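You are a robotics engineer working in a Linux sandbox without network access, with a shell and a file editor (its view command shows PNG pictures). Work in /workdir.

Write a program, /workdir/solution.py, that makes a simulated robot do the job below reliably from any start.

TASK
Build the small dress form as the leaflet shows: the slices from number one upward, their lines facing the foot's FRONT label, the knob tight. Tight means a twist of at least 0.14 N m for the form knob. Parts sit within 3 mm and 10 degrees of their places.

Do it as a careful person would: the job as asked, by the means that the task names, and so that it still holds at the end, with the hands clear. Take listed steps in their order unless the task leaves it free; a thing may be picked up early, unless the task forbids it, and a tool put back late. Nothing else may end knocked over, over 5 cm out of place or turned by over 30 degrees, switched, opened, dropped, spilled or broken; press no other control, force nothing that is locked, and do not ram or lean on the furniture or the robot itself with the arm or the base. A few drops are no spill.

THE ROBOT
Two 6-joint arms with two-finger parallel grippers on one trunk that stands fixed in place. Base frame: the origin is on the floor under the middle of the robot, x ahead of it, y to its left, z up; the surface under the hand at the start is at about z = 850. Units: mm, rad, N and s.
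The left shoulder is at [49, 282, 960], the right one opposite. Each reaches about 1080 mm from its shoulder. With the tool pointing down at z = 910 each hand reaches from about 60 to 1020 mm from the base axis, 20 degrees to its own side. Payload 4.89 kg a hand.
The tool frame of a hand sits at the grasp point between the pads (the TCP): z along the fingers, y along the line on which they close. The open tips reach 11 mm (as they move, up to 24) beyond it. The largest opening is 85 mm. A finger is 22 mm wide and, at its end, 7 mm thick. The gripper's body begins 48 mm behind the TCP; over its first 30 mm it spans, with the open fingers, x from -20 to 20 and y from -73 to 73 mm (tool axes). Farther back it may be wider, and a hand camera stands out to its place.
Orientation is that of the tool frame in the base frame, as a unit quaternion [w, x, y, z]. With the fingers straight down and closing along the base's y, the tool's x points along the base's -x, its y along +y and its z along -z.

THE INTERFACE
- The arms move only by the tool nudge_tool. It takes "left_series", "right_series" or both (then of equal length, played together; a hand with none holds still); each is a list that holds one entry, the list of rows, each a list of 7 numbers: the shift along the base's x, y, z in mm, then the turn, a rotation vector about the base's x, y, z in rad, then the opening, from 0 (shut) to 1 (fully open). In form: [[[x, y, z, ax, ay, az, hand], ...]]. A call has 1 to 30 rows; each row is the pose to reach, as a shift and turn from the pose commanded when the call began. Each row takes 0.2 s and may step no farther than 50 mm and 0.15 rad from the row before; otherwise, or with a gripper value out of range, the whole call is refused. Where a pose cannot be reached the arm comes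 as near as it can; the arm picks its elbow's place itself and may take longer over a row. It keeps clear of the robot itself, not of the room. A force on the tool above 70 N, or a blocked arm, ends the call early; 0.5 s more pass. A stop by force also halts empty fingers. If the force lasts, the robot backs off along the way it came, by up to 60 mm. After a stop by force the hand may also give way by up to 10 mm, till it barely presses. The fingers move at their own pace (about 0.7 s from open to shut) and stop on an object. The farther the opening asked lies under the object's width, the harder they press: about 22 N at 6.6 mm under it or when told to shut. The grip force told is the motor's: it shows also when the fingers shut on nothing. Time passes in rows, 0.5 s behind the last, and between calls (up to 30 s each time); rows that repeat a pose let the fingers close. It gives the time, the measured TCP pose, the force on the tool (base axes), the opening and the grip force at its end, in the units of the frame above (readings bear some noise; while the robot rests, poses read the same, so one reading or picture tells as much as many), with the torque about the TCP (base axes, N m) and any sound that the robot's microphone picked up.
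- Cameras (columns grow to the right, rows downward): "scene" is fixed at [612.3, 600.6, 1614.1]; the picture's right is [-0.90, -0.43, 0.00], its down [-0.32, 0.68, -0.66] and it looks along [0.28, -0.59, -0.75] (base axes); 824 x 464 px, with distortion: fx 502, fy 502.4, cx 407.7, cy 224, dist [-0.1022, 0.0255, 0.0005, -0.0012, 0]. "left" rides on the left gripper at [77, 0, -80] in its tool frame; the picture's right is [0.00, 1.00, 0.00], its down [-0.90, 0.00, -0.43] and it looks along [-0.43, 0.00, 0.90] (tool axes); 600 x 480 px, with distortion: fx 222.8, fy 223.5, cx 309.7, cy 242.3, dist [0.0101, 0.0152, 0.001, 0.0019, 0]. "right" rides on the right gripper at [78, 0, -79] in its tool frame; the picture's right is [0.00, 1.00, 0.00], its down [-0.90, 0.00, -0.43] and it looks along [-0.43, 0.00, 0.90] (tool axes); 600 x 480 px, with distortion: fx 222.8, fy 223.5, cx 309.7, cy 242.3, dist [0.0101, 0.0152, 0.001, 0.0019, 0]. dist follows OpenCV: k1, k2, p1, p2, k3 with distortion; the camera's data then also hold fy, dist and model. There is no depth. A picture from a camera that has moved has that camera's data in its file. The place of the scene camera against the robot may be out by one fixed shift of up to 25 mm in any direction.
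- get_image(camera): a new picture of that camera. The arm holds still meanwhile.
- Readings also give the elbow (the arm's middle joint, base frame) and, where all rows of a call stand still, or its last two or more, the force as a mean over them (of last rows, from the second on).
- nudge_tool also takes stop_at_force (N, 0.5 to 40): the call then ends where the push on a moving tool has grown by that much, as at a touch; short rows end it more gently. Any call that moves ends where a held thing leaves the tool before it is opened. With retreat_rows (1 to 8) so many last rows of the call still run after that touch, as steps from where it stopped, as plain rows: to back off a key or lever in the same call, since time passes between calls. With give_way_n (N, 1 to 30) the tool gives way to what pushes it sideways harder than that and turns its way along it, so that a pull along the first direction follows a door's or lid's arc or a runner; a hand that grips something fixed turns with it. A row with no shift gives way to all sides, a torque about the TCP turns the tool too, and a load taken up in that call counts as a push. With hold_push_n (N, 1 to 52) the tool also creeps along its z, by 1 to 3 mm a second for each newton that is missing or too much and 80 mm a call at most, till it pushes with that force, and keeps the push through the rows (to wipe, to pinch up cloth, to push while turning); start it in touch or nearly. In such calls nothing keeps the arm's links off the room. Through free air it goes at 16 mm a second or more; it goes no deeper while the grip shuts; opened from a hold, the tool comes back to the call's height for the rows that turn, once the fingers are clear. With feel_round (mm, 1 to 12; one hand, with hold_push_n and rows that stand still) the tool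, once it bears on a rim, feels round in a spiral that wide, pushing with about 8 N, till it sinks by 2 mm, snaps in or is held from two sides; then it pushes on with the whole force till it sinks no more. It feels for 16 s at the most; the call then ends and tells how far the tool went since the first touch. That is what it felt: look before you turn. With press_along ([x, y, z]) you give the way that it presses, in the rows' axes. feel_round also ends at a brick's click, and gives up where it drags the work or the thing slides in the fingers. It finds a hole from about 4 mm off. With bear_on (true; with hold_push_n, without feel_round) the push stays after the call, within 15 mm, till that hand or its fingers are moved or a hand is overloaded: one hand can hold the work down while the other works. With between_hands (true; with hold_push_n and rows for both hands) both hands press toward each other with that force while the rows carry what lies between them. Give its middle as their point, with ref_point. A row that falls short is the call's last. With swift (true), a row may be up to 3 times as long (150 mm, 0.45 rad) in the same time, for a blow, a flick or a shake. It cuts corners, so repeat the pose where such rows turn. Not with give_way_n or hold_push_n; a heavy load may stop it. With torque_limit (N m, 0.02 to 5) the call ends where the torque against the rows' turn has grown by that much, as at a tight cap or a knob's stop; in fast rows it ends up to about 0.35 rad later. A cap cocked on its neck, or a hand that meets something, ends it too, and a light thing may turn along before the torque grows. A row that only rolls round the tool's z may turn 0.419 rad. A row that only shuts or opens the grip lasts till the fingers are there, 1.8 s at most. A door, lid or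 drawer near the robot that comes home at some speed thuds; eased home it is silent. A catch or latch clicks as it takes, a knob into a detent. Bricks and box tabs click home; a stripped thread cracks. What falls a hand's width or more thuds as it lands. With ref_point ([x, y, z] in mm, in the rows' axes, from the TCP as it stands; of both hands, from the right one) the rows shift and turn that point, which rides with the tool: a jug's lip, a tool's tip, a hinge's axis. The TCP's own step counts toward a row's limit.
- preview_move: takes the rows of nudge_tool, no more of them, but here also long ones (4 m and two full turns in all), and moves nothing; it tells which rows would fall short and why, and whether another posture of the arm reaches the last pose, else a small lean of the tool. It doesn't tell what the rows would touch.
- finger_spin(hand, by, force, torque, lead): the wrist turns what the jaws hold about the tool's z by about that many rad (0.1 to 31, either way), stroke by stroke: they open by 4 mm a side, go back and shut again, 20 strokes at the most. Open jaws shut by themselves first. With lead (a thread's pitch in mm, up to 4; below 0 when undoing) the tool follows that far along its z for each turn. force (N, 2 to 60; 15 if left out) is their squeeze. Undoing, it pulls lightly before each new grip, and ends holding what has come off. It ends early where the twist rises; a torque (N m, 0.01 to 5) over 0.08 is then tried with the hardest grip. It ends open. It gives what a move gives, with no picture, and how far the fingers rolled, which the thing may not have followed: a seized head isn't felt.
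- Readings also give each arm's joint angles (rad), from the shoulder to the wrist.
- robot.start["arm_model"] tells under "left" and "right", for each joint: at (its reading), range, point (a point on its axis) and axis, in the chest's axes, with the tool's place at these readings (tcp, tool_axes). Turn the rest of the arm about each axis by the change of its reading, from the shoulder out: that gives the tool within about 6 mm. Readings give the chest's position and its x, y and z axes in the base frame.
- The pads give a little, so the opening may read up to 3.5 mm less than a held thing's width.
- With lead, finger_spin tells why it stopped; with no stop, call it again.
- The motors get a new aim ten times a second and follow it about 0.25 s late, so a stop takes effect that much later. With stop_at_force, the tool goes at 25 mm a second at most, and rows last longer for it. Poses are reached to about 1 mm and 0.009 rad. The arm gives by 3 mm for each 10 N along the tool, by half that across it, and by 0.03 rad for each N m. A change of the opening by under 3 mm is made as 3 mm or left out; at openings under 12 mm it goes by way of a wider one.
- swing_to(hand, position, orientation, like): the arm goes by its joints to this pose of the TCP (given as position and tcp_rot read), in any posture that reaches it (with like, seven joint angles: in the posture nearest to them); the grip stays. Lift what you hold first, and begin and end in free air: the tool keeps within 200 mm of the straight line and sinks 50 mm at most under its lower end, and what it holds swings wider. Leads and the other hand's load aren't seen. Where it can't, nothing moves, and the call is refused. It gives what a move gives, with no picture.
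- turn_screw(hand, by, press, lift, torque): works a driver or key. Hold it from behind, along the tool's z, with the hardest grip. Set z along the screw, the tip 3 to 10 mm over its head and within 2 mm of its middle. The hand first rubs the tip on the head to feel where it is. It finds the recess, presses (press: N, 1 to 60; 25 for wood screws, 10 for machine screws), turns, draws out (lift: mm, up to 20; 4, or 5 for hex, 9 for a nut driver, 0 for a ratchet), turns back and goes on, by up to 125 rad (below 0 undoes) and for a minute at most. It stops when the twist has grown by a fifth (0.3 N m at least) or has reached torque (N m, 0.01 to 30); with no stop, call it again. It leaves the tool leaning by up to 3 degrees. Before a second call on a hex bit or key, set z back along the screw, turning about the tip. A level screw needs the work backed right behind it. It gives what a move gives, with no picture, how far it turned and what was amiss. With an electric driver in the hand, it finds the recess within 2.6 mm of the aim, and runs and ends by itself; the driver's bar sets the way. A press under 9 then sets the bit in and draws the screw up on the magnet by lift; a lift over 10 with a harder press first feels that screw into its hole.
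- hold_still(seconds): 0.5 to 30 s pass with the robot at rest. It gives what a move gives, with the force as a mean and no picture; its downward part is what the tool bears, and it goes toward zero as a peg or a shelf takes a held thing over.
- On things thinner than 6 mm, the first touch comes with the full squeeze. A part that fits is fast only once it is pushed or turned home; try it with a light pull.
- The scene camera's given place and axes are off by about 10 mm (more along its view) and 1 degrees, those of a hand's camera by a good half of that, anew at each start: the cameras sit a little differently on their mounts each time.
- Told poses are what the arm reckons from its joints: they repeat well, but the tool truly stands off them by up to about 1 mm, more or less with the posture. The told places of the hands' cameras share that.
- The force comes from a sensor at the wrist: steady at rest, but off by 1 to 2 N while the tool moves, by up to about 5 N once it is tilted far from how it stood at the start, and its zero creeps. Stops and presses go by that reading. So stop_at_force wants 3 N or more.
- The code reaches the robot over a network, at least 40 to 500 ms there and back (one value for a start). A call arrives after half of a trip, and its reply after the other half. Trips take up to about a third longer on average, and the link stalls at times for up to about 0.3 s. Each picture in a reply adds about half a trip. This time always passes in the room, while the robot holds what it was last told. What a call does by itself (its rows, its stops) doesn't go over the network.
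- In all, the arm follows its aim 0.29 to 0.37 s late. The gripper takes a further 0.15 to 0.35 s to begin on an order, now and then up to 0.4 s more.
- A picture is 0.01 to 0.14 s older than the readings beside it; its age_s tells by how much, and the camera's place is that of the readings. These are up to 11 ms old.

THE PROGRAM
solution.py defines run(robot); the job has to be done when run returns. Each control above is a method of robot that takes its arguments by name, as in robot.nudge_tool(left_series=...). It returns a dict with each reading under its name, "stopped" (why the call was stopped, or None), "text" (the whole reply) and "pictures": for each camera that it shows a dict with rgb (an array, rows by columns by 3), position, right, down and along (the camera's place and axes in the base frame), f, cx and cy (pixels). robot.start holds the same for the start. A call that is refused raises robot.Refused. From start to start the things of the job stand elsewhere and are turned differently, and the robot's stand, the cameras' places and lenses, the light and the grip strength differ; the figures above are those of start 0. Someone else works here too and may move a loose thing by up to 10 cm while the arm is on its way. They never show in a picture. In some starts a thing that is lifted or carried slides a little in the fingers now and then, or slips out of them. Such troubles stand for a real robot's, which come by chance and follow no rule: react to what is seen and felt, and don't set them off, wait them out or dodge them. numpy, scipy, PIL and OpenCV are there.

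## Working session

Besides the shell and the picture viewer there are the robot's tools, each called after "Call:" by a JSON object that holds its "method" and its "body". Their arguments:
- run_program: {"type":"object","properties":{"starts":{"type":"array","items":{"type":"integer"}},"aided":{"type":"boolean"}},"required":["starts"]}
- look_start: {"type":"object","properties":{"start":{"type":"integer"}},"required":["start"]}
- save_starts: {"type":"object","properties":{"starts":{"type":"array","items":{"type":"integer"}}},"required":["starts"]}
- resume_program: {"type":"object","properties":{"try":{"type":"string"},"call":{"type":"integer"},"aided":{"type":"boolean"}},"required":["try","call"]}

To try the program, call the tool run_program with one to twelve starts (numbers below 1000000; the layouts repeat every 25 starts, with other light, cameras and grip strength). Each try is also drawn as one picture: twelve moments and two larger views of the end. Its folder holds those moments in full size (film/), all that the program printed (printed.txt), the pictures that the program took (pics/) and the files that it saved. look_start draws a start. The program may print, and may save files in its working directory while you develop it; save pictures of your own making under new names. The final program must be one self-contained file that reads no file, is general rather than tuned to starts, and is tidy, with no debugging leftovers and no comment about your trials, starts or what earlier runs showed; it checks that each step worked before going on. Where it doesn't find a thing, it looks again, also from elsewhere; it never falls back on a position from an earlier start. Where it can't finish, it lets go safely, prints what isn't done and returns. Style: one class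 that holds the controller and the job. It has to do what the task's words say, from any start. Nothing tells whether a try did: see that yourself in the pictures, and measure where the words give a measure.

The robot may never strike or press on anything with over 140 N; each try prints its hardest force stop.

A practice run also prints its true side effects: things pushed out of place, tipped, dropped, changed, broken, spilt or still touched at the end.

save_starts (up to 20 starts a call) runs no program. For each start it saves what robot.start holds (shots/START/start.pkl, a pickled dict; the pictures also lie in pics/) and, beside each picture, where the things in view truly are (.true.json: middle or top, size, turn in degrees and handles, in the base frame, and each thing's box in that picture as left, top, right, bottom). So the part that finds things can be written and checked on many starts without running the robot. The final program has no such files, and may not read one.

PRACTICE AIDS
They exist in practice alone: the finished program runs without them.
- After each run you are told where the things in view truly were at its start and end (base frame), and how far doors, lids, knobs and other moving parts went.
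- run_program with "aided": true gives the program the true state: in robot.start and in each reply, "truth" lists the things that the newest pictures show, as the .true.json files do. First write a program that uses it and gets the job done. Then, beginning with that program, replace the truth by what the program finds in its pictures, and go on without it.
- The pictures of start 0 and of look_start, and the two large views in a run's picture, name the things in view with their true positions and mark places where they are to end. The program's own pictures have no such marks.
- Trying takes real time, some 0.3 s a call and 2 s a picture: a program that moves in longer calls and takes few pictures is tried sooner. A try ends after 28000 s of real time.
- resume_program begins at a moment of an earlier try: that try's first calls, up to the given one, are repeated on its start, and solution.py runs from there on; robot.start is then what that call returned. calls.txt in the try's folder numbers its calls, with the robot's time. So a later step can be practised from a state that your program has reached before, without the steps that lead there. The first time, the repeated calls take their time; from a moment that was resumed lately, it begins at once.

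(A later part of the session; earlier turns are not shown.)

```bash
cd /workdir && sed -n 1,370p src/b_class.py
```

```text
class DressForm:
    """Controls both arms and does the job. Whatever goes wrong raises a RuntimeError."""

    def __init__(self, robot):
        self.robot, self.reading = robot, robot.start
        self.correction = {hand: np.eye(4) for hand in SIDE}    # the true camera in the told camera's frame
        self.offset = {hand: np.zeros(3) for hand in SIDE}      # brings the two arms' reckonings together
        self.mount = {hand: np.linalg.inv(self.measured(hand)) @ self.told_camera(robot.start['pictures'][hand])
                      for hand in SIDE}
        self.shoulder = {hand: np.add(robot.start['arm_model'][hand]['point'][0], robot.start['chest position'])
                         for hand in SIDE}
        self.aim = {hand: self.measured(hand) for hand in SIDE}
        self.opening = {hand: 85.0 for hand in SIDE}
        self.grip = {hand: None for hand in SIDE}
        self.board = pose_of((800, 0, LEVEL))
        self.things, self.built = {}, []                        # poses by name; names of what is on the foot
        self.fixtures, self.touched = [], []                    # clouds of points: seen ones and felt ones
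        self.obstacles, self.tight, self.chance = np.zeros((0, 3)), False, np.random.default_rng(0)

    # Moving

    def measured(self, hand):
        w, x, y, z = self.reading[hand + '_tcp_rot']
        return pose_of(self.reading[hand + '_position'] + self.offset[hand], Rotation.from_quat([x, y, z, w]).as_matrix())

    def play(self, hand, poses, **guards):
        """Takes a hand through these poses in one call; tells whether it stopped short."""
        start = self.aim[hand]
        rows = [[*(pose[:3, 3] - start[:3, 3]), *turn_vector(pose[:3, :3] @ start[:3, :3].T), self.opening[hand] / 85]
                for pose in poses]
        self.reading = self.robot.nudge_tool(**{hand + '_series': [np.round(rows, 4).tolist()]}, **guards)
        short = bool(self.reading['stopped']) or 'out of reach' in self.reading['text']
        self.aim[hand] = self.measured(hand) if short else poses[-1]
        if self.grip[hand] and 'the held thing' in (self.reading['stopped'] or ''):
            self.lose(hand)
        return short

    def move(self, hand, goal, step=40.0, **guards):
        """A straight move; tells whether it stopped short."""
        poses = between(self.aim[hand], goal, step) + [goal] * 2
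        return any(self.play(hand, poses[first:first + 30], **guards) for first in range(0, len(poses), 30))

    def rise(self, hand, by, **guards):
        return self.move(hand, shifted(self.aim[hand], by * UP), **guards)

    def open_to(self, hand, width):
        self.opening[hand] = min(width, 85.0)
        self.play(hand, [self.aim[hand]] * 3)

    def travel(self, hand, goal):
        """Takes a hand to a pose by a free way, the other hand having gone aside."""
        if distance(self.aim[OTHER[hand]], self.rest(OTHER[hand])) > 30 and not self.grip[OTHER[hand]]:
            self.go(OTHER[hand], self.rest(OTHER[hand]))
        self.go(hand, goal)

    def go(self, hand, goal):
        for pose in self.route(hand, goal):
            if self.move(hand, pose):
                raise RuntimeError(f'the {hand} arm was held up')
            error = self.measured(hand) @ np.linalg.inv(pose)
            self.aim[hand] = pose_of(pose[:3, 3] + 0.3 * (self.measured(hand) - pose)[:3, 3],
                                     turn(0.3 * turn_vector(error[:3, :3])) @ pose[:3, :3])

    def rest(self, hand):
        return pose_of((450, 400 * SIDE[hand], TABLE + 300), pointing(180, 0))

    # Keeping clear

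    def note(self, poses):
        """Takes in new poses of things (None for one that is gone) and what they stand in the way of."""
        self.things = {name: pose for name, pose in {**self.things, **poses}.items() if pose is not None}
        self.obstacles = np.vstack([np.zeros((0, 3)), *self.fixtures, *self.touched,
                                    *(apply(pose, CLOUDS[name]) for name, pose in self.things.items())])

    def ground(self, points):
        """The height to keep above: the board, the table round it, and unknown things farther out."""
        x, y, _ = ((points - self.board[:3, 3]) @ self.board[:3, :3]).T
        table = np.where((np.abs(x) > BOARD[0] + 2) | (np.abs(y) > BOARD[1] + 2), TABLE, LEVEL)
        return table + np.maximum(np.interp(x - BOARD[0], (130, 142, 230), (0, 100, 400)),
                                  np.interp(np.abs(y) - BOARD[1], (60, 210), (0, 150)))

    def links(self, hand, tool, roll=2.95):
        """Points along the wrist and the forearm for a tool pose, or None if it is out of reach."""
        axis, side, shoulder = tool[:3, 2], SIDE[hand], self.shoulder[hand]
        wrist = tool[:3, 3] - 242 * axis
        x, y, _ = wrist - shoulder
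        if np.hypot(x, y) < 250 or axis[2] > -0.15:
            return None
        heading = np.arctan2(y, x) + side * np.arcsin(134 / np.hypot(x, y))
        ahead, across = np.array([np.cos(heading), np.sin(heading), 0]), np.array([-np.sin(heading), np.cos(heading), 0])
        normal = np.cross(axis, across)
        normal /= np.linalg.norm(normal)
        knuckle = wrist - 100 * normal
        end = knuckle + side * 127 * across
        out, up = (end - shoulder) @ ahead, (end - shoulder)[2]
        span = np.hypot(out, up)
        if not 200 < span < 809 or -tool[:3, 0] @ normal < np.cos(roll):
            return None
        slope = np.arctan2(up, out) - np.arccos((392 ** 2 + span ** 2 - 425 ** 2) / (2 * 392 * span))
        forearm = np.cos(slope) * ahead + np.sin(slope) * UP
        joints = [wrist + 50 * axis, wrist - 20 * axis, knuckle, end, end - 100 * forearm, end - 200 * forearm]
        return np.vstack([joints, (np.array(joints[1:]) + joints[:-1]) / 2])

    def clearance(self, hand, tool, width, grip=None):
        """How far the arm, the hand and what it holds stay from everything; below 0 if out of reach."""
        links = self.links(hand, tool)
        if links is None:
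            return -1.0
        boxes = hand_boxes(width)
        rim = apply(tool, corners(boxes))
        tall = self.obstacles[self.obstacles[:, 2] > links[:, 2].min() - 120]
        spans = cdist(links, tall) - 20 * (tall[:, 2] > LEVEL + 45)
        gaps = [box_gap((self.obstacles - tool[:3, 3]) @ tool[:3, :3], boxes), (rim[:, 2] - self.ground(rim)).min(),
                min(spans.min(initial=100), (links[:, 2] - self.ground(links)).min()) - ARM_RADIUS]
        if grip:
            pose, points = tool @ np.linalg.inv(grip.pose), CLOUDS[grip.name]
            box = np.array([[points.min(0), points.max(0)]])
            rim = apply(pose, corners(box))
            gaps += [box_gap((self.obstacles - pose[:3, 3]) @ pose[:3, :3], box), (rim[:, 2] - self.ground(rim)).min()]
        return min(gaps)

    def gap(self, hand, tool):
        """The clearance of a hand as it is now, were it at this pose."""
        grip = self.grip[hand]
        return self.clearance(hand, tool, grip.width if grip else max(self.opening[hand], self.reading[hand + '_width']), grip)

    def free_way(self, hand, poses):
        """Whether straight moves through these poses keep clear; near its ends a way may pass closer."""
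        ends = [(max(self.gap(hand, pose), 0) - 2, pose) for pose in (poses[0], poses[-1])]
        steps = [pose for start, end in zip(poses, poses[1:]) for pose in between(start, end, 14, 0.08)]
        return all(self.gap(hand, pose) > np.clip(min(gap + 0.15 * distance(pose, end) for gap, end in ends), -0.5, 18)
                   for pose in steps[::4] + steps)

    def route(self, hand, goal):
        """Poses by which a hand gets to a goal: straight, by way of a greater height, or by a detour."""
        start = self.aim[hand]
        for height in max(start[2, 3], goal[2, 3]) + np.array([-1000, 0, 50, 110]):
            way = [shifted(pose, (height - pose[2, 3]) * UP) for pose in (start, goal) if height - pose[2, 3] > 5]
            if self.free_way(hand, [start, *way, goal]):
                return way + [goal]
        chance, trees = self.chance, ([[start]], [[goal]])
        for count in range(2000):
            near = trees[count % 2][chance.integers(len(trees[count % 2]))][-1]
            pose = pose_of(near[:3, 3] + chance.normal((-40, 20 * SIDE[hand], 20), 70),
                           turn(chance.normal(0, (0.15, 0.15, 0.8))) @ near[:3, :3])
            if count % 5 == 0:
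                pose = near @ pose_of(-chance.uniform(50, 250) * UP)
            off_table = self.grip[hand] and count < 700 and pose[0, 3] < self.board[0, 3] - BOARD[0] - 20
            if off_table or pose[2, 3] < LEVEL + HOVER + 20 or pose[2, 2] > -0.45 or self.gap(hand, pose) < 25:
                continue
            ways = []
            for tree in trees:
                nearest = sorted(tree, key=lambda way: distance(way[-1], pose) - 60 * np.sum(way[-1][:3, :3] * pose[:3, :3]))
                ways += [way + [pose] for way in islice((way for way in nearest[:3] if self.free_way(hand, [way[-1], pose])), 1)]
                tree += [way for way in ways[-1:] if way[0] is tree[0][0]]
            if len(ways) == 2:
                left, way = ways[0] + ways[1][-2::-1], []
                while len(left) > 1:
                    left = left[next(i for i in range(len(left) - 1, 0, -1) if i == 1 or self.free_way(hand, [left[0], left[i]])):]
                    way.append(left[0])
                return way
        raise RuntimeError(f'the {hand} hand finds no free way')

    # Seeing

    @staticmethod
    def told_camera(picture):
        u, _, v = np.linalg.svd(np.column_stack([picture['right'], picture['down'], picture['along']]))
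        return pose_of(picture['position'], u @ v)

    def placed(self, view):
        told = shifted(view.told, self.offset[view.hand])
        view.camera, view.tool = told @ self.correction[view.hand], told @ np.linalg.inv(self.mount[view.hand])
        return view

    def view_of(self, hand, picture, width):
        """A picture with its camera's true place and a mask of what the hand itself doesn't hide."""
        view = self.placed(SimpleNamespace(
            hand=hand, told=self.told_camera(picture), focal=np.array([picture['f'], picture['fy']]),
            centre=np.array([picture['cx'], picture['cy']]) - 0.5, dist=np.array(picture['dist'], float),
            image=cv2.GaussianBlur(picture['rgb'].astype(np.float32), (0, 0), 0.7)))
        view.free = np.zeros(view.image.shape[:2], np.uint8)
        view.free[4:-4, 4:-4] = 1
        for box in hand_boxes(width)[:7]:
            hide(view, apply(view.tool, corners(box[None])))
        view.white = board_colour(view)
        return view

    def look(self, hand):
        picture = self.robot.get_image(camera=hand)['pictures'][hand]
        return self.view_of(hand, picture, self.grip[hand].width if self.grip[hand] else self.reading[hand + '_width'])

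    def look_from(self, hand, eye, heading, lean):
        """A view with the camera at this place, as a list that is empty if the hand can't get there."""
        rotation = pointing(heading, lean)
        goal = pose_of(eye - rotation @ self.mount[hand][:3, 3], rotation)
        if self.clearance(hand, goal, 85) < 20:
            return []
        if self.opening[hand] < 85:
            self.open_to(hand, 85)
        self.travel(hand, goal)
        return [self.look(hand)]

    def look_round(self, point, away=200, count=3):
        """Views of a point from different sides."""
        hand = 'left' if point[1] > self.board[1, 3] else 'right'
        views, eyes = [], []
        for lean, heading in product((50, 0, 25), (90, 180, 45, 270, 135, 225)):
            rotation = pointing(-SIDE[hand] * heading, lean)
            eye = point - away * rotation @ self.mount[hand][:3, 2]
            if len(views) < count and all(np.linalg.norm(eye - other) > 0.45 * away for other in eyes):
                views += self.look_from(hand, eye, -SIDE[hand] * heading, lean)
                eyes = [view.camera[:3, 3] for view in views]
        return views

    def sweep(self, plan):
        """Views of the board from both hands; the plan gives x, y and z from its middle, heading and lean."""
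        return [view for hand, side in SIDE.items() for x, y, z, heading, lean in plan
                for view in self.look_from(hand, apply(self.board, (x, side * y, z)), -side * heading, lean)]

    def calibrate(self, marks):
        """Finds how each camera truly sits on its hand, and how the two arms' reckonings differ,
        from slots that were seen from several places."""
        middles = {mark.name: np.median([m.place for m in marks if m.name == mark.name], axis=0) for mark in marks}
        marks = [mark for mark in marks if np.linalg.norm(mark.place - middles[mark.name]) < 25]
        if min(sum(mark.view.hand == hand for mark in marks) for hand in SIDE) < 12:
            raise RuntimeError('too few parts are in sight')
        by_view = {}
        for mark in marks:
            by_view.setdefault(id(mark.view), []).append(mark)
        guess = np.concatenate([np.zeros(14), *middles.values()])
        spread = np.r_[np.tile([6, 6, 6, 0.015, 0.015, 0.015], 2), 2, 2, np.full(3 * len(middles), 40)]

        def misses(values):
            self.correction = {hand: pose_of(v[:3], turn(v[3:])) for hand, v in zip(SIDE, values[:12].reshape(2, 6))}
            self.offset = {hand: side * np.append(values[12:14], 0) / 2 for hand, side in SIDE.items()}
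            places = dict(zip(middles, values[14:].reshape(-1, 3)))
            errors = [0.3 * (values - guess) / spread,
                      [2 * (place[2] - PARTS[name][3] - LEVEL) for name, place in places.items() if name.startswith('slice')]]
            for group in by_view.values():
                view = self.placed(group[0].view)
                errors.append((project(view, [places[m.name] for m in group]) - [m.pixel for m in group]).ravel())
            return np.concatenate(errors)

        values = guess
        for scale in (3.0, 0.4):
            values = least_squares(misses, values, loss='cauchy', f_scale=scale, x_scale=spread, max_nfev=25).x
        misses(values)
        self.aim = {hand: shifted(aim, self.offset[hand]) for hand, aim in self.aim.items()}

    def survey(self):
        """Finds the board and the parts, and calibrates the cameras on them."""
        views = self.sweep([(-100, 200, 340, 180, -12)])
        self.board = find_board(views, self.board[:3, 3])
        views += self.sweep(SURVEY)
        seen = [(view, view.camera, find_slotted(view)) for view in views]
        self.calibrate([mark for view, _, sightings in seen for mark in slot_marks(view, sightings)])
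        sightings = [(score, name, self.placed(view).camera @ np.linalg.inv(camera) @ pose)
                     for view, camera, found in seen for score, name, pose in found]
        self.board = find_board([self.placed(view) for view in views], self.board[:3, 3])
        self.take_stock(sightings, views)
        self.note_fixtures(views)

    def take_stock(self, sightings, views):
        """Notes afresh where all loose things are."""
        loose = [name for name in SHAPES if name not in self.built and not (name == 'foot' and self.built)]
        self.note({**dict.fromkeys(loose), **settle([sighting for sighting in sightings if sighting[1] in loose], views, self.board)})
        for name in [name for name in loose if name not in self.things]:
            self.recognise(name, views)

    def note_fixtures(self, views):
        """Notes the board's edges and the two rests under the pole as things to keep clear of."""
        edge = np.arange(-BOARD[1], BOARD[1], 6)
        self.fixtures = [apply(self.board, np.column_stack([0 * edge + x, edge, 0 * edge])) for x in (-BOARD[0], BOARD[0])]
        if 'pole' in self.things and lowest('pole', self.things['pole']) > LEVEL + 6:
            for view in views:
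                hide(view, apply(self.things['pole'], CLOUDS['pole']))
            self.fixtures += [apply(rest, filled(REST[0])) for rest in find_rests(self.things['pole'], views)]
        self.note({})

    def recognise(self, name, views):
        """Looks for one thing in these views, where no other thing lies; tells whether it is there."""
        if name == 'pole':
            score, _, pose = max(find_pole(views, self.board[:3, 3]), key=lambda sighting: sighting[0])
            self.note({name: pose if score > 0.47 else None})
            return name in self.things
        sightings = [sighting for view in views for find in (find_slotted, find_by_colour)
                     for sighting in find(view, name)]
        others = [middle_of(other, pose) for other, pose in self.things.items() if other not in (name, 'pole')]
        sightings = [sighting for sighting in sightings
                     if all(np.linalg.norm((middle_of(name, sighting[2]) - other)[:2]) > 20 for other in others)]
        self.note({name: settle(sightings, views, self.board).get(name)})
        return name in self.things

    def find_form(self):
        """Looks from above where the foot stands, and moves all that is built on it there."""
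        views, before, disc = self.sweep(SEARCH[:1]), self.things['foot'], (SHAPES['foot'][0][1:], [])
        guesses = [scan(disc, [shifted(before, (x, y, 0))], view, 20)
                   for x, y in product((0, -40, 40, -80, 80), repeat=2) for view in views]
        foot, share = best_of(fit(disc, guess, views, (3, 3, 0.01, 0.001, 0.001, 0.001)) for guess in [before, *guesses])
        if share > 0.5 and distance(foot, before) > 2.5:
            self.note({name: shifted(self.things[name], (foot - before)[:3, 3]) for name in ['foot', *self.built]})
        return views

    def find(self, name):
        """Looks for a thing where it last was, then all over the table."""
        last = self.things.get(name)
        if last is not None and self.recognise(name, self.look_round(middle_of(name, last), 240)):
            return
        if not self.recognise(name, self.sweep(SEARCH)):
            raise RuntimeError(f'the {name} is nowhere to be seen')
        self.recognise(name, self.look_round(middle_of(name, self.things[name])))

    # Planning

    def seat(self, name):
        """Where a part belongs on the foot."""
        if name in STACK:
            height = sum(PARTS[part][3] for part in STACK[:STACK.index(name) + 1])
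        else:
            height = (POLE_LENGTH - STUD + PARTS[name][3] if name == 'knob' else 0) - SOCKET_DEPTH
        return self.things['foot'] @ pose_of(height * UP)

    def hover(self, name, seat):
        """The pose above its seat from which a part is lowered."""
        return shifted(seat, (SOCKET_DEPTH + 12 if name == 'pole' else self.seat('pole')[2, 3] + POLE_LENGTH + 6 - lowest(name, seat)) * UP)

    def room(self, hand, grip, pose, heights=(0, 12, 28, HOVER)):
        """The least clearance of an open hand that comes down on a part at this pose."""
        least = 30.0
        for height in heights:
            least = min(least, self.clearance(hand, shifted(pose @ grip.pose, height * UP), grip.opening))
            if least < 1:
                break
        return least

    def fittings(self, name, pose):
        """Every hand, grip and seat by which a part that lies so can be put on the form, the best first."""
        seats = [self.seat(name)] + [self.seat(name) @ HALF_TURN] * (not name.startswith('slice'))
        ways = []
        for hand, grip, seat in product(SIDE, grips_for(name, pose), seats):
            toward = (seat @ grip.pose)[:3, 2]
            heading = np.degrees(np.arctan2(toward[1], toward[0])) * -SIDE[hand]
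            if name == 'knob':
                seat, cost = seat @ flat_pose((0, 0, 0), np.radians(KNOB_HEADING - heading)), abs(grip.lean + 42) / 5
                fits = hand == 'right' and grip.lean < -30 and tilt_of(pose) < 0.25
            elif name == 'pole':
                fits, cost = True, 0
            else:
                fits, cost = toward[2] < -0.3 and (seat @ grip.pose)[2, 0] > 0.7 and 0 < heading < 135, abs(grip.lean - 55) / 5 + abs(heading - 75) / 30
            top = self.hover(name, seat) @ grip.pose
            if fits and all(self.links(hand, tool, 2.8) is not None for tool in (top, backed(top))):
                room = min(self.room(hand, grip, seat, (0, (top - seat @ grip.pose)[2, 3])), 8)
                if room > 1.5:
                    ways.append(SimpleNamespace(hand=hand, grip=grip, goal=seat, cost=cost - room / 2, final=True))
        return ways

    def effort(self, way, pose):
        """How awkward it is to take a part at this pose in some way; infinite if there is no room for it."""
        tool, side = pose @ way.grip.pose, SIDE[way.hand]
        across = max(0, -side * (tool[1, 3] - self.board[1, 3]))
        if way.final and across > 160 or self.links(way.hand, tool, 2.8) is None:
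            return np.inf
        room = self.room(way.hand, way.grip, pose)
        strain = across / 30 + 2 * max(0, side * tool[1, 2]) - tool[1, 1]
        return way.cost + way.grip.cost - min(room, 6) / 2 + strain if room > 1.5 else np.inf

    def easiest(self, ways, pose):
        efforts = np.array([self.effort(way, pose) for way in ways])
```

```bash
cd /workdir && sed -n 371,741p src/b_class.py; cat src/z_dev.py
```

```text
        return [ways[i] for i in efforts.argsort() if efforts[i] < np.inf]

    def staging(self, name, cramped):
        """A way to bring a part to a free spot from which it can go on the form, or None."""
        pose = self.things[name]
        takes = self.easiest([SimpleNamespace(hand=hand, grip=grip, cost=abs(grip.lean - 20) / 20, final=False)
                              for hand, grip in product(SIDE, grips_for(name, pose, cramped))], pose)[:60]
        onward = sorted(self.fittings(name, np.eye(4)), key=lambda way: way.cost + way.grip.cost) if takes else []
        onward = [way for way in onward if way.grip.cost < onward[0].grip.cost + 1]
        self.note({name: None})
        found = next((SimpleNamespace(**vars(way), goal=goal) for goal in self.spots(name, pose)
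                      if any(self.effort(way, goal) < np.inf for way in onward)
                      for way in takes if self.effort(way, goal) < np.inf), None)
        self.note({name: pose})
        return found

    def plan(self, name):
        """The next way to handle something so that this part gets on the form: the part itself, straight
        there or by way of a free spot, or else a neighbour that is in the way. A part that leans is
        first laid flat."""
        pose = self.things[name]
        if name in REVERSIBLE and pose[:3, 2] @ (1, -0.5 * np.sign(pose[1, 3] - self.board[1, 3]), -2) > 0:
            self.note({name: (pose := pose @ pose_of(-PARTS[name][3] * UP, turn((np.pi, 0, 0))))})
        if not 0.06 < np.arccos(np.abs(pose[2, :3]).max()):
            for way in self.easiest(self.fittings(name, pose), pose):
                return way
        gaps = {other: cdist(apply(pose, CLOUDS[name]), apply(place, CLOUDS[other])).min()
                for other, place in self.things.items() if other not in ('foot', 'pole', *self.built)}
        for cramped, other in product((False, True), sorted(gaps, key=gaps.get)):
            if gaps[other] < 30 and (way := self.staging(other, cramped)):
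                return way
        raise RuntimeError(f'the {name} lies where no hand can take it')

    def spots(self, name, pose):
        """Free places on the board for a part, upright; those near it and near the robot first."""
        length, _, _, height = PARTS[name][:4]
        places = [apply(self.board, (x, y, height)) for x in range(-75, 76, 30) for y in range(-360, 361, 40)]
        near = self.obstacles[self.obstacles[:, 2] > LEVEL + 2, :2]
        places = [place for place in places if cdist([place[:2]], near).min() > length + 14]
        places.sort(key=lambda place: np.linalg.norm(place - pose[:3, 3]) + 2 * place[0])
        return [flat_pose(place, yaw_of(self.things['foot']) + np.radians(swing))
                for swings in ((0,), (30, -30, 60, -60, 90), (120, -120, 180)) for place in places for swing in swings]

    # Handling

    def lose(self, hand):
        grip, self.grip[hand] = self.grip[hand], None
        self.open_to(hand, grip.opening)
        raise RuntimeError(f'the {grip.name} slipped out of the fingers')

    def pick(self, hand, grip):
        """Takes a part and lifts it; tells whether it was still where it was thought to be."""
        name = grip.name
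        self.opening[hand] = grip.opening
        self.travel(hand, shifted(self.things[name] @ grip.pose, HOVER * UP))
        view = self.look(hand)
        pose, share = fit(SHAPES[name], self.things[name], [view], (3, 3, 0.05, 0.005, 0.005, 0.05), (6, 4, 3, 2, 1.5))
        if share < 0.45 or distance(pose, self.things[name]) > 6 or facing(name, pose, [view]) < 0:
            return False
        self.note({name: pose})
        self.move(hand, shifted(pose @ grip.pose, 25 * UP))
        if self.move(hand, pose @ grip.pose, stop_at_force=6):
            if self.aim[hand][2, 3] > (pose @ grip.pose)[2, 3] + 2.5:
                outer, tip = grip.opening / 2 + 7, finger_reach(grip.opening)
                self.touched.append(apply(self.aim[hand], list(product((-9, 0, 9), (-outer, outer), [tip]))))
                raise RuntimeError(f'the fingers met something beside the {name}')
            self.rise(hand, 1.5)
        self.open_to(hand, 0)
        if not grip.width - 5.5 < self.reading[hand + '_width'] < grip.width + 3:
            self.open_to(hand, grip.opening)
            raise RuntimeError(f'the fingers missed the {name}')
        held = np.linalg.inv(self.measured(hand)) @ pose
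        held[1, 3] = np.linalg.inv(grip.pose)[1, 3]
        self.grip[hand] = SimpleNamespace(**{**vars(grip), 'pose': np.linalg.inv(held), 'source': pose})
        self.note({name: None})
        self.rise(hand, HOVER)
        return True

    def check_load(self, hand, views, needed=True):
        """Measures how the held part sits in the fingers; it may have slid or tipped in them."""
        grip, view = self.grip[hand], next(view for view in views if view.hand == hand)
        if self.reading[hand + '_width'] < grip.width / 2:
            self.lose(hand)
        shape, guess = SHAPES[grip.name], view.tool @ np.linalg.inv(grip.pose)
        spin = 0.002 if grip.name == 'pole' else 0.02      # the pads hold the pole square by its flat sides
        pose, share = fit(shape, guess, views, (0.2, 0.2, 0.2, 0.004, 0.004, spin))
        for pitches, play, enough in (([0], 0.004, 0.85), ((-0.4, -0.2, 0.2, 0.4), 0.1, 0.6)):
            if share < enough:
                starts = [scan(shape, [guess @ pose_of(-sink * UP, turn(pitch * grip.pose[:3, 1]))], view, 25, view.camera[:3, 2])
                          for sink, pitch in product((0, 5), pitches)]
                fits = [fit(shape, start, views, (3, 3, 3, play, play, 2 * spin)) for start in [guess, *starts]]
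                pose, share = best_of([(pose, share + 0.06)] + fits)
        if grip.name == 'knob':                            # its plain outline tells little of how far off it is
            ray = (pose - view.camera)[:3, 3] / distance(pose, view.camera)
            pose = shifted(pose, -np.clip(ray @ (pose - guess)[:3, 3], -3, 3) * ray)
        if share >= 0.5:
            grip.pose = np.linalg.inv(pose) @ view.tool
        elif needed:
            raise RuntimeError(f'the {grip.name} has shifted in the fingers')
        return pose

    def let_go(self, hand, pose):
        """Opens the fingers on a part that now rests at this pose, and draws the hand back."""
        grip, self.grip[hand] = self.grip[hand], None
        self.open_to(hand, grip.opening)
        self.note({grip.name: pose})
        self.rise(hand, 4)
        self.move(hand, self.aim[hand] @ pose_of((0, 0, -60)))

    def set_down(self, hand, goal):
        """Puts the held part down on the board."""
        grip = self.grip[hand]
        self.travel(hand, shifted(goal @ grip.pose, HOVER * UP))
        self.check_load(hand, [self.look(hand)], needed=False)
        self.move(hand, shifted(goal @ grip.pose, 25 * UP))
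        self.move(hand, shifted(goal @ grip.pose, -2 * UP), step=2, stop_at_force=4)
        self.grip[hand] = None
        self.open_to(hand, grip.opening)
        self.note({grip.name: goal})
        self.rise(hand, HOVER)

    def fetch(self, name):
        """Gets a part into a hand in such a way that it can go on the form; gives that way."""
        for _ in range(6):
            if name not in self.things:
                self.find(name)
                continue
            way = self.plan(name)
            leaned = tilt_of(self.things[way.grip.name]) > 0.06
            if not self.pick(way.hand, way.grip):
                self.find(way.grip.name)
            elif way.final:
                return way
            else:
                self.set_down(way.hand, way.goal)
                if leaned:
                    self.find(way.grip.name)
        raise RuntimeError(f'the {name} could not be taken')

    # Building

    def insert_pole(self, way):
        """Stands the pole in the socket, steered by both hands' cameras."""
        hand, grip = way.hand, self.grip[way.hand]
        half = np.linalg.inv(self.seat('pole')) @ way.goal
        self.travel(hand, shifted(self.hover('pole', way.goal) @ grip.pose, 5 * UP))
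        rotation = pointing(-SIDE[OTHER[hand]] * 90, 70)
        eye = self.things['foot'][:3, 3] + 30 * UP - 220 * rotation @ self.mount[OTHER[hand]][:3, 2]
        self.opening[OTHER[hand]] = 85
        self.go(OTHER[hand], pose_of(eye - rotation @ self.mount[OTHER[hand]][:3, 3], rotation))
        for feel in FEELS:
            views = [self.look(hand), self.look(OTHER[hand])]
            pole = self.check_load(hand, views)
            for view in views:
                hide(view, apply(pole, CLOUDS['pole']))
            foot, share = fit(SHAPES['foot'], self.things['foot'], views, (3, 3, 0.01, 0.001, 0.001, 0.01))
            if share < 0.35:
                raise RuntimeError('the foot has moved')
            self.note({'foot': flat_pose(foot[:3, 3], yaw_of(foot))})
            seat = self.seat('pole') @ half
            entry = self.hover('pole', seat) @ pose_of((*feel, 0)) @ grip.pose
            self.move(hand, entry)
            if not self.rise(hand, -20, step=3, stop_at_force=5) and self.lower(hand, seat):
                return self.let_go(hand, seat)
            self.move(hand, entry)
        raise RuntimeError('the pole would not go into the socket')

    def lower(self, hand, seat):
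        """Lowers the held part along the pole's axis, more firmly where it binds; tells whether it came to bear."""
        goal = seat @ self.grip[hand].pose
        for force in (12, 20, 28):
            if self.aim[hand][2, 3] > goal[2, 3] + 8:
                self.move(hand, shifted(goal, 5 * UP), stop_at_force=force)
        return self.move(hand, shifted(goal, -7 * UP), step=1.5, stop_at_force=5)

    def check_pole(self, views):
        """Measures where the top of the pole is; the pole has some play in its socket."""
        upright, last = self.seat('pole'), self.built[-1]
        height = self.seat(last)[2, 3] - upright[2, 3]
        shape = pole_shape(max(height, 120))
        if height > 190:
            shape = [own + [points + height * UP for points in part] for own, part in zip(shape, SHAPES[last])]
        guesses = [upright @ pose_of(rotation=turn((x, y, 0))) for x, y in product(np.arange(-3, 4) * 0.011, repeat=2)]
        pose, share = best_of(fit(shape, guess, views, (0.5, 0.5, 0.01, 0.01, 0.01, 0.02), (3, 2, 1.5, 1.5)) for guess in guesses)
        if share < 0.35:
            raise RuntimeError('the form has moved')
        self.note({'pole': pose})
        return apply(pose, (POLE_LENGTH - 8) * UP)

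    def sight_top(self, hand, hover):
        """Looks at the top of the pole and at the held part from two sides, ending before the pose
        from which the part is lowered. Gives that pose, put right over the pole's top."""
        front, views = backed(hover @ self.grip[hand].pose), []
        asides = [swung(front, hover[:3, 3], SIDE[hand] * angle) for angle in (1.1, -1.1, 0.8, -0.8, 0.55, -0.55, 0.35, -0.35)]
        for tool in [*islice((tool for tool in asides if self.gap(hand, tool) > 10 and self.free_way(hand, [tool, front])), 1), front]:
            self.travel(hand, tool)
            views.append(self.look(hand))
            hide(views[-1], apply(self.check_load(hand, views[-1:]), CLOUDS[self.grip[hand].name]))
        return shifted(hover, np.append((self.check_pole(views) - hover[:3, 3])[:2], 0))

    def thread(self, way):
        """Puts the held part over the pole and lowers it to its seat."""
        hand, grip, name, seat = way.hand, self.grip[way.hand], way.grip.name, way.goal
        for feel in FEELS:
            entry = self.sight_top(hand, self.hover(name, seat)) @ pose_of((*feel, 0)) @ grip.pose
            self.move(hand, backed(entry, PARTS[name][0] + 12))
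            if not self.move(hand, entry, stop_at_force=4):
                if not self.rise(hand, -23, step=3, stop_at_force=5):
                    break
                self.move(hand, entry)
            self.move(hand, backed(self.aim[hand]))
        else:
            raise RuntimeError(f'the {name} would not go over the pole')
        self.lower(hand, seat)
        self.let_go(hand, seat)
        if not self.is_seated(name, [self.look(hand)]):
            raise RuntimeError(f'the {name} is not on its seat')

    def is_seated(self, name, views):
        """Whether the views show this part, and not the one before it, on top of what is built."""
        before = self.built[-1] if len(self.built) > 1 else 'foot'
        for view in views:
            hide(view, apply(self.things['pole'], np.vstack(pole_shape(self.seat(name)[2, 3] - self.seat('pole')[2, 3])[0])))
        return likeness(name, self.seat(name), views) > max(likeness(before, self.things[before], views), 0.2)

    def hold_form(self, hand):
        """Grips the form by its waist, so that it can't turn with the knob."""
        _, back, front, height, _ = PARTS['slice 6']
        waist = self.seat('slice 6') @ pose_of((0, (back - front) / 2, -height / 2))
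        rotation = pointing(np.degrees(yaw_of(waist)) + 90 - 90 * SIDE[hand], 75)
        tool = pose_of(waist[:3, 3], rotation) @ pose_of(-14 * UP)
        self.opening[hand] = 70
        self.go(hand, backed(tool, 90))
        if self.move(hand, tool, stop_at_force=6):
            raise RuntimeError('the fingers met the form')
        self.open_to(hand, 0)
        if abs(self.reading[hand + '_width'] - back - front) > 8:
            raise RuntimeError('the fingers missed the form')

    def start_knob(self, hand, hover):
        """Sets the knob on the stud, over which it sinks a little once it is well centred. Gives its pose.
        It is tried at the likeliest spot round the stud's seen place; each miss casts doubt on a spot."""
        grip, error = self.grip[hand], np.zeros(3)
        spots = np.array(list(product(np.arange(-5, 5.1, 0.5), np.arange(-5, 5.1, 0.5), [0])))
        doubt = (spots ** 2).sum(1) / 5
        for _ in range(4):
            views = []
            for angle in (-STROKE, 0):
                self.go(hand, swung(shifted(hover, 3 * UP) @ grip.pose, hover[:3, 3], angle))
                views.append(self.look(hand))
                hide(views[-1], apply(self.check_load(hand, views[-1:]), CLOUDS['knob']))
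            places = self.check_pole(views) + spots
            for _ in range(16):
                place = places[doubt.argmin()]
                self.move(hand, shifted(hover, (place - error - hover[:3, 3]) * LEVELLY - 3 * UP) @ grip.pose)
                self.rise(hand, -10, step=1, stop_at_force=4)
                knob = self.measured(hand) @ np.linalg.inv(grip.pose)
                if knob[2, 3] < hover[2, 3] - 8.5:
                    return knob
                error += 0.5 * (knob[:3, 3] - place)
                doubt += 2.5 * np.exp(-(np.linalg.norm((places - knob[:3, 3]) * LEVELLY, axis=1) / 0.9) ** 4)
                self.rise(hand, 3)
        raise RuntimeError('the knob would not go onto the stud')

    def stroke(self, hand, axis, grip):
        """Grips the knob, turns it about an upright axis and lets go; a tight knob slips between the pads.
        Gives the twist at the end. The sensor's zero shifts with the posture, so it is read there too."""
        start, self.opening[hand] = self.aim[hand], 0
        self.play(hand, [swung(start, axis, -angle) for angle in (0, *np.linspace(0, STROKE, 17))])
        shut = self.reading
        self.open_to(hand, grip.opening)
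        if shut[hand + '_width'] < grip.width - 5:
            raise RuntimeError('the knob has come off the stud')
        return shut[hand + '_ft_torque'][2] - self.reading[hand + '_ft_torque'][2]

    def knob_is_down(self, hand, seat):
        """Whether the knob is seen on its seat and not higher up the stud."""
        views = [self.look(hand)]
        knob, share = best_of(fit(SHAPES['knob'], shifted(seat, height * UP), views, (1, 1, 1.5, 0.004, 0.004, 0.01), (3, 2, 1.5, 1.5))
                              for height in (0, 2.5, 5, 7.5))
        return share > 0.45 and knob[2, 3] < seat[2, 3] + 1.5

    def screw_down(self, way, knob):
        """Turns the knob till it has held twice running and is seen on its seat; tells whether it came to that.
        Stroke by stroke the hand moves over the foot's middle, which leaves the pole upright."""
        hand, seat, holds = way.hand, way.goal, 0
        aside = (knob - seat)[:3, 3] * LEVELLY
        self.aim[hand], self.grip[hand] = self.measured(hand), None
        self.note({'knob': seat})
        for _ in range(45):
            holds = holds + 1 if self.stroke(hand, seat[:3, 3] + aside, way.grip) > TIGHT else 0
            aside *= 0.85
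            self.move(hand, shifted(seat @ way.grip.pose, aside - 3 * UP))
            if holds > 1 and self.knob_is_down(hand, seat):
                return True
        return False

    def tighten(self, way):
        """Screws the knob onto the stud while the other hand holds the form."""
        hand, helper, hover = way.hand, OTHER[way.hand], self.hover('knob', way.goal)
        self.travel(hand, shifted(hover, 3 * UP) @ self.grip[hand].pose)
        try:
            self.hold_form(helper)
            self.tight = self.screw_down(way, self.start_knob(hand, hover))
        finally:
            self.open_to(helper, 70)
            self.move(helper, backed(self.aim[helper], 90))
        self.move(hand, backed(self.aim[hand], 70))

    def add(self, name):
        self.free_hands()
        {'pole': self.insert_pole, 'knob': self.tighten}.get(name, self.thread)(self.fetch(name))
        self.built.append(name)
        self.touched = []

    def free_hands(self):
        """Puts back what the hands hold, and draws them back from the table and the form."""
        for hand in SIDE:
            if self.grip[hand]:
                self.set_down(hand, self.grip[hand].source)
            elif self.gap(hand, self.aim[hand]) < 10:
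                low = self.aim[hand][2, 3] < LEVEL + HOVER
                self.move(hand, shifted(self.aim[hand], HOVER * UP) if low else backed(self.aim[hand], 70), stop_at_force=6)

    def retire(self, hand):
        """Takes a hand to its rest. What it still holds is first lowered till it bears, and left there."""
        if self.grip[hand]:
            self.rise(hand, TABLE - self.aim[hand][2, 3], stop_at_force=4)
            self.let_go(hand, self.aim[hand] @ np.linalg.inv(self.grip[hand].pose))
        self.go(hand, self.rest(hand))

    def recover(self, name):
        """After a mishap with this part: frees the hands and looks again where everything is."""
        self.free_hands()
        views = self.find_form() if self.built else []
        if name in STACK:
            self.note({name: None})
            if self.is_seated(name, self.look_round(self.seat(name)[:3, 3], count=2)):
                self.note({name: self.seat(name)})
                self.built.append(name)
                return
        views += self.sweep(SURVEY)
        for view, part in product(views, self.built):
            hide(view, apply(self.things[part], CLOUDS[part]))
        self.take_stock([sighting for view in views for sighting in find_slotted(view)], views)

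    def attempt(self, step, *arguments):
        """Runs a step; tells whether it went through."""
        try:
            step(*arguments)
        except (RuntimeError, self.robot.Refused) as mishap:
            print(mishap)
            return False
        return True

    def build(self):
        mishaps = 0 if any(self.attempt(self.survey) for _ in range(2)) else TRIES
        while len(self.built) < len(ORDER) and mishaps < TRIES:
            name = ORDER[len(self.built)]
            if not self.attempt(self.add, name):
                self.attempt(self.recover, name)
            mishaps = 0 if name in self.built else mishaps + 1
        self.attempt(self.free_hands)
        for hand in SIDE:
            self.attempt(self.retire, hand)
        missing = ORDER[len(self.built):] + ['tightening the knob'] * (not self.tight)
        print('not done: ' + ', '.join(missing) if missing else 'the dress form is built')


def run(robot):
    DressForm(robot).build()


# ---- development only ----
import sys, pickle, time, traceback, base64, zlib
np.set_printoptions(suppress=True, precision=1, linewidth=250)
LOG = open('log.txt', 'w'); CROPS = []; CALLS = [0]
def log(*a): print(*a, file=LOG, flush=True)
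class Proxy:
    def __init__(s, r): s.r = r; s.start = r.start; s.Refused = r.Refused
    def __getattr__(s, n):
        def call(**k):
            r = getattr(s.r, n)(**k); CALLS[0] += 1
            if n == 'get_image': log(f'  #{CALLS[0]} pic', k['camera']); return r
            f = sys._getframe(1); who = []
            while f and len(who) < 3:
                if f.f_code.co_name not in ('play', 'move', '<genexpr>', 'wrapped', '_l', '_p'): who.append(f.f_code.co_name)
                f = f.f_back
            extra = ' | '.join(l for l in r['text'].split('\n') if l and not l.startswith(('left_', 'right_', 'time_s', 'chest', 'hardest', 'stops so')) and 'joints allow' not in l)
            for h in SIDE:
                if h + '_series' in k or n != 'nudge_tool':
                    log(f'  #{CALLS[0]} {r["time_s"]:.0f}s', '<'.join(who), h[0], np.array(r[h + '_position']), 'F', np.array(r.get(h + '_mean force', r[h + '_force'])), 'T', np.round(r[h + '_ft_torque'], 2).tolist(), 'w', r[h + '_width'], extra[:260])
            return r
        return call
_fit = fit
def crop(shape, pose, views, label):
    for v in views:
        px = contour(v, shape, pose)[1]; ok = sample(v.free, px) > 0; q = px[ok] if ok.any() else px
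        c = (q.min(0) + q.max(0)) / 2; z = min(5, 200 / (np.ptp(q, axis=0).max() + 20))
        M = np.array([[z, 0, 100 - z * c[0]], [0, z, 100 - z * c[1]]])
        im = cv2.warpAffine(v.image, M, (200, 200), flags=cv2.INTER_CUBIC).clip(0, 255).astype(np.uint8)
        for p in q: im[tuple(np.clip((M @ [*p, 1]).round().astype(int), 0, 199)[::-1])] = (0, 255, 0)
        cv2.putText(im, f'{CALLS[0]} {label}', (2, 12), 0, 0.45, (255, 0, 0), 1); CROPS.append(im)
FITS = []
def fit(shape, pose, views, *a, **k):
    out = _fit(shape, pose, views, *a, **k); who = sys._getframe(1).f_code.co_name
    FITS.append((out, shape, views)); del FITS[:-40]
    if who in ("pick", "insert_pole") or sys._getframe(min(3, 3)).f_code.co_name == 'knob_is_down':
        log(f'    fit {who} {out[1]:.2f} at', out[0][:3, 3], 'moved', out[0][:3, 3] - pose[:3, 3]); crop(shape, out[0], views, f'{who[-4:]} {out[1]:.2f}')
    return out
def _told(who, pose):
    for out, shape, views in FITS:
        if out[0] is pose: crop(shape, pose, views, f'{who} {out[1]:.2f}'); return round(float(out[1]), 2)
_load, _pole, _like = DressForm.check_load, DressForm.check_pole, likeness
def _l(s, hand, views, **k):
    guess = next(v for v in views if v.hand == hand).tool @ np.linalg.inv(s.grip[hand].pose)
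    try: p = _load(s, hand, views, **k)
    except RuntimeError:
        if s.grip[hand]: crop(SHAPES[s.grip[hand].name], guess, views, 'LOAD?')
        raise
    log('    load', _told('load', p), p[:3, 3], 'moved', (p - guess)[:3, 3], 'turn', np.degrees(turn_vector(p[:3, :3] @ guess[:3, :3].T))); return p
def _p(s, views):
    t = _pole(s, views); log('    top', _told('top', s.things['pole']), t, 'off', (t - s.things['foot'][:3, 3])[:2]); return t
def likeness(name, pose, views):
    r = _like(name, pose, views); log(f'    like {name} {r:.2f}', FITS[-1][0][0][:3, 3]); return r
DressForm.check_load, DressForm.check_pole = _l, _p
def _wrap(name, after=None):
    inner = getattr(DressForm, name)
    def wrapped(self, *a, **k):
        if name in ('add', 'recover'):
            pickle.dump({k: v for k, v in vars(self).items() if k not in ('robot', 'reading', 'obstacles')}, open(f'state_{CALLS[0]}.pkl', 'wb'))
        if name != 'plan': log(f'== {name}', *[x for x in a if isinstance(x, str)], f'#{CALLS[0]} real {time.time() - T0:.0f}s')
        try: out = inner(self, *a, **k)
        except RuntimeError as e:
            if not hasattr(e, 'told'): e.told = 1; log('!! TROUBLE', e, f'#{CALLS[0]}')
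            raise
        if after: after(self, out, *a)
        return out
    setattr(DressForm, name, wrapped)
def _show(n, p): return f'{n} {middle_of(n, p)} yaw {np.degrees(yaw_of(p)):.0f} tilt {np.degrees(tilt_of(p)):.0f}'
_wrap("hold_form"); _wrap('add'); _wrap('recover', lambda s, o, n: log('  stock', *['\n   ' + _show(n, p) for n, p in s.things.items() if n not in s.built])); _wrap('find', lambda s, o, n: log('  found', _show(n, s.things[n]) if n in s.things else None))
_wrap('survey', lambda s, o: log('board', s.board[:3, 3], 'offset', s.offset, *['\n   ' + _show(n, p) for n, p in s.things.items()]))
_wrap('plan', lambda s, w, n: log('  plan', w.grip.name, w.hand, 'lean', w.grip.lean, 'open', w.grip.opening, 'final' if w.final else f'stage {w.goal[:3, 3]}'))
STATE = None
def run(robot):
    global T0
    T0 = time.time(); job = object.__new__(DressForm) if STATE else DressForm(Proxy(robot))
    job.robot, job.reading = Proxy(robot), robot.start
    try:
        if STATE:
            job.chance = np.random.default_rng(0); vars(job).update(pickle.loads(zlib.decompress(base64.b64decode(STATE[1])))); CALLS[0] = STATE[0]; job.touched = []; job.tight = False; job.fixtures = job.fixtures if isinstance(job.fixtures, list) else [job.fixtures]; job.note({})
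            DressForm.survey = lambda s: None
        main(job)
    except Exception:
        log(traceback.format_exc()); print(traceback.format_exc()[-400:])
    finally:
        ims = CROPS + [np.zeros((200, 200, 3), np.uint8)] * (-len(CROPS) % 10)
        if ims: cv2.imwrite('fits.png', np.vstack([np.hstack(ims[i:i + 10]) for i in range(0, len(ims), 10)])[..., ::-1])
        print('calls', CALLS[0], 'real', round(time.time() - T0), 'built', len(job.built))
def main(job): job.build()
```

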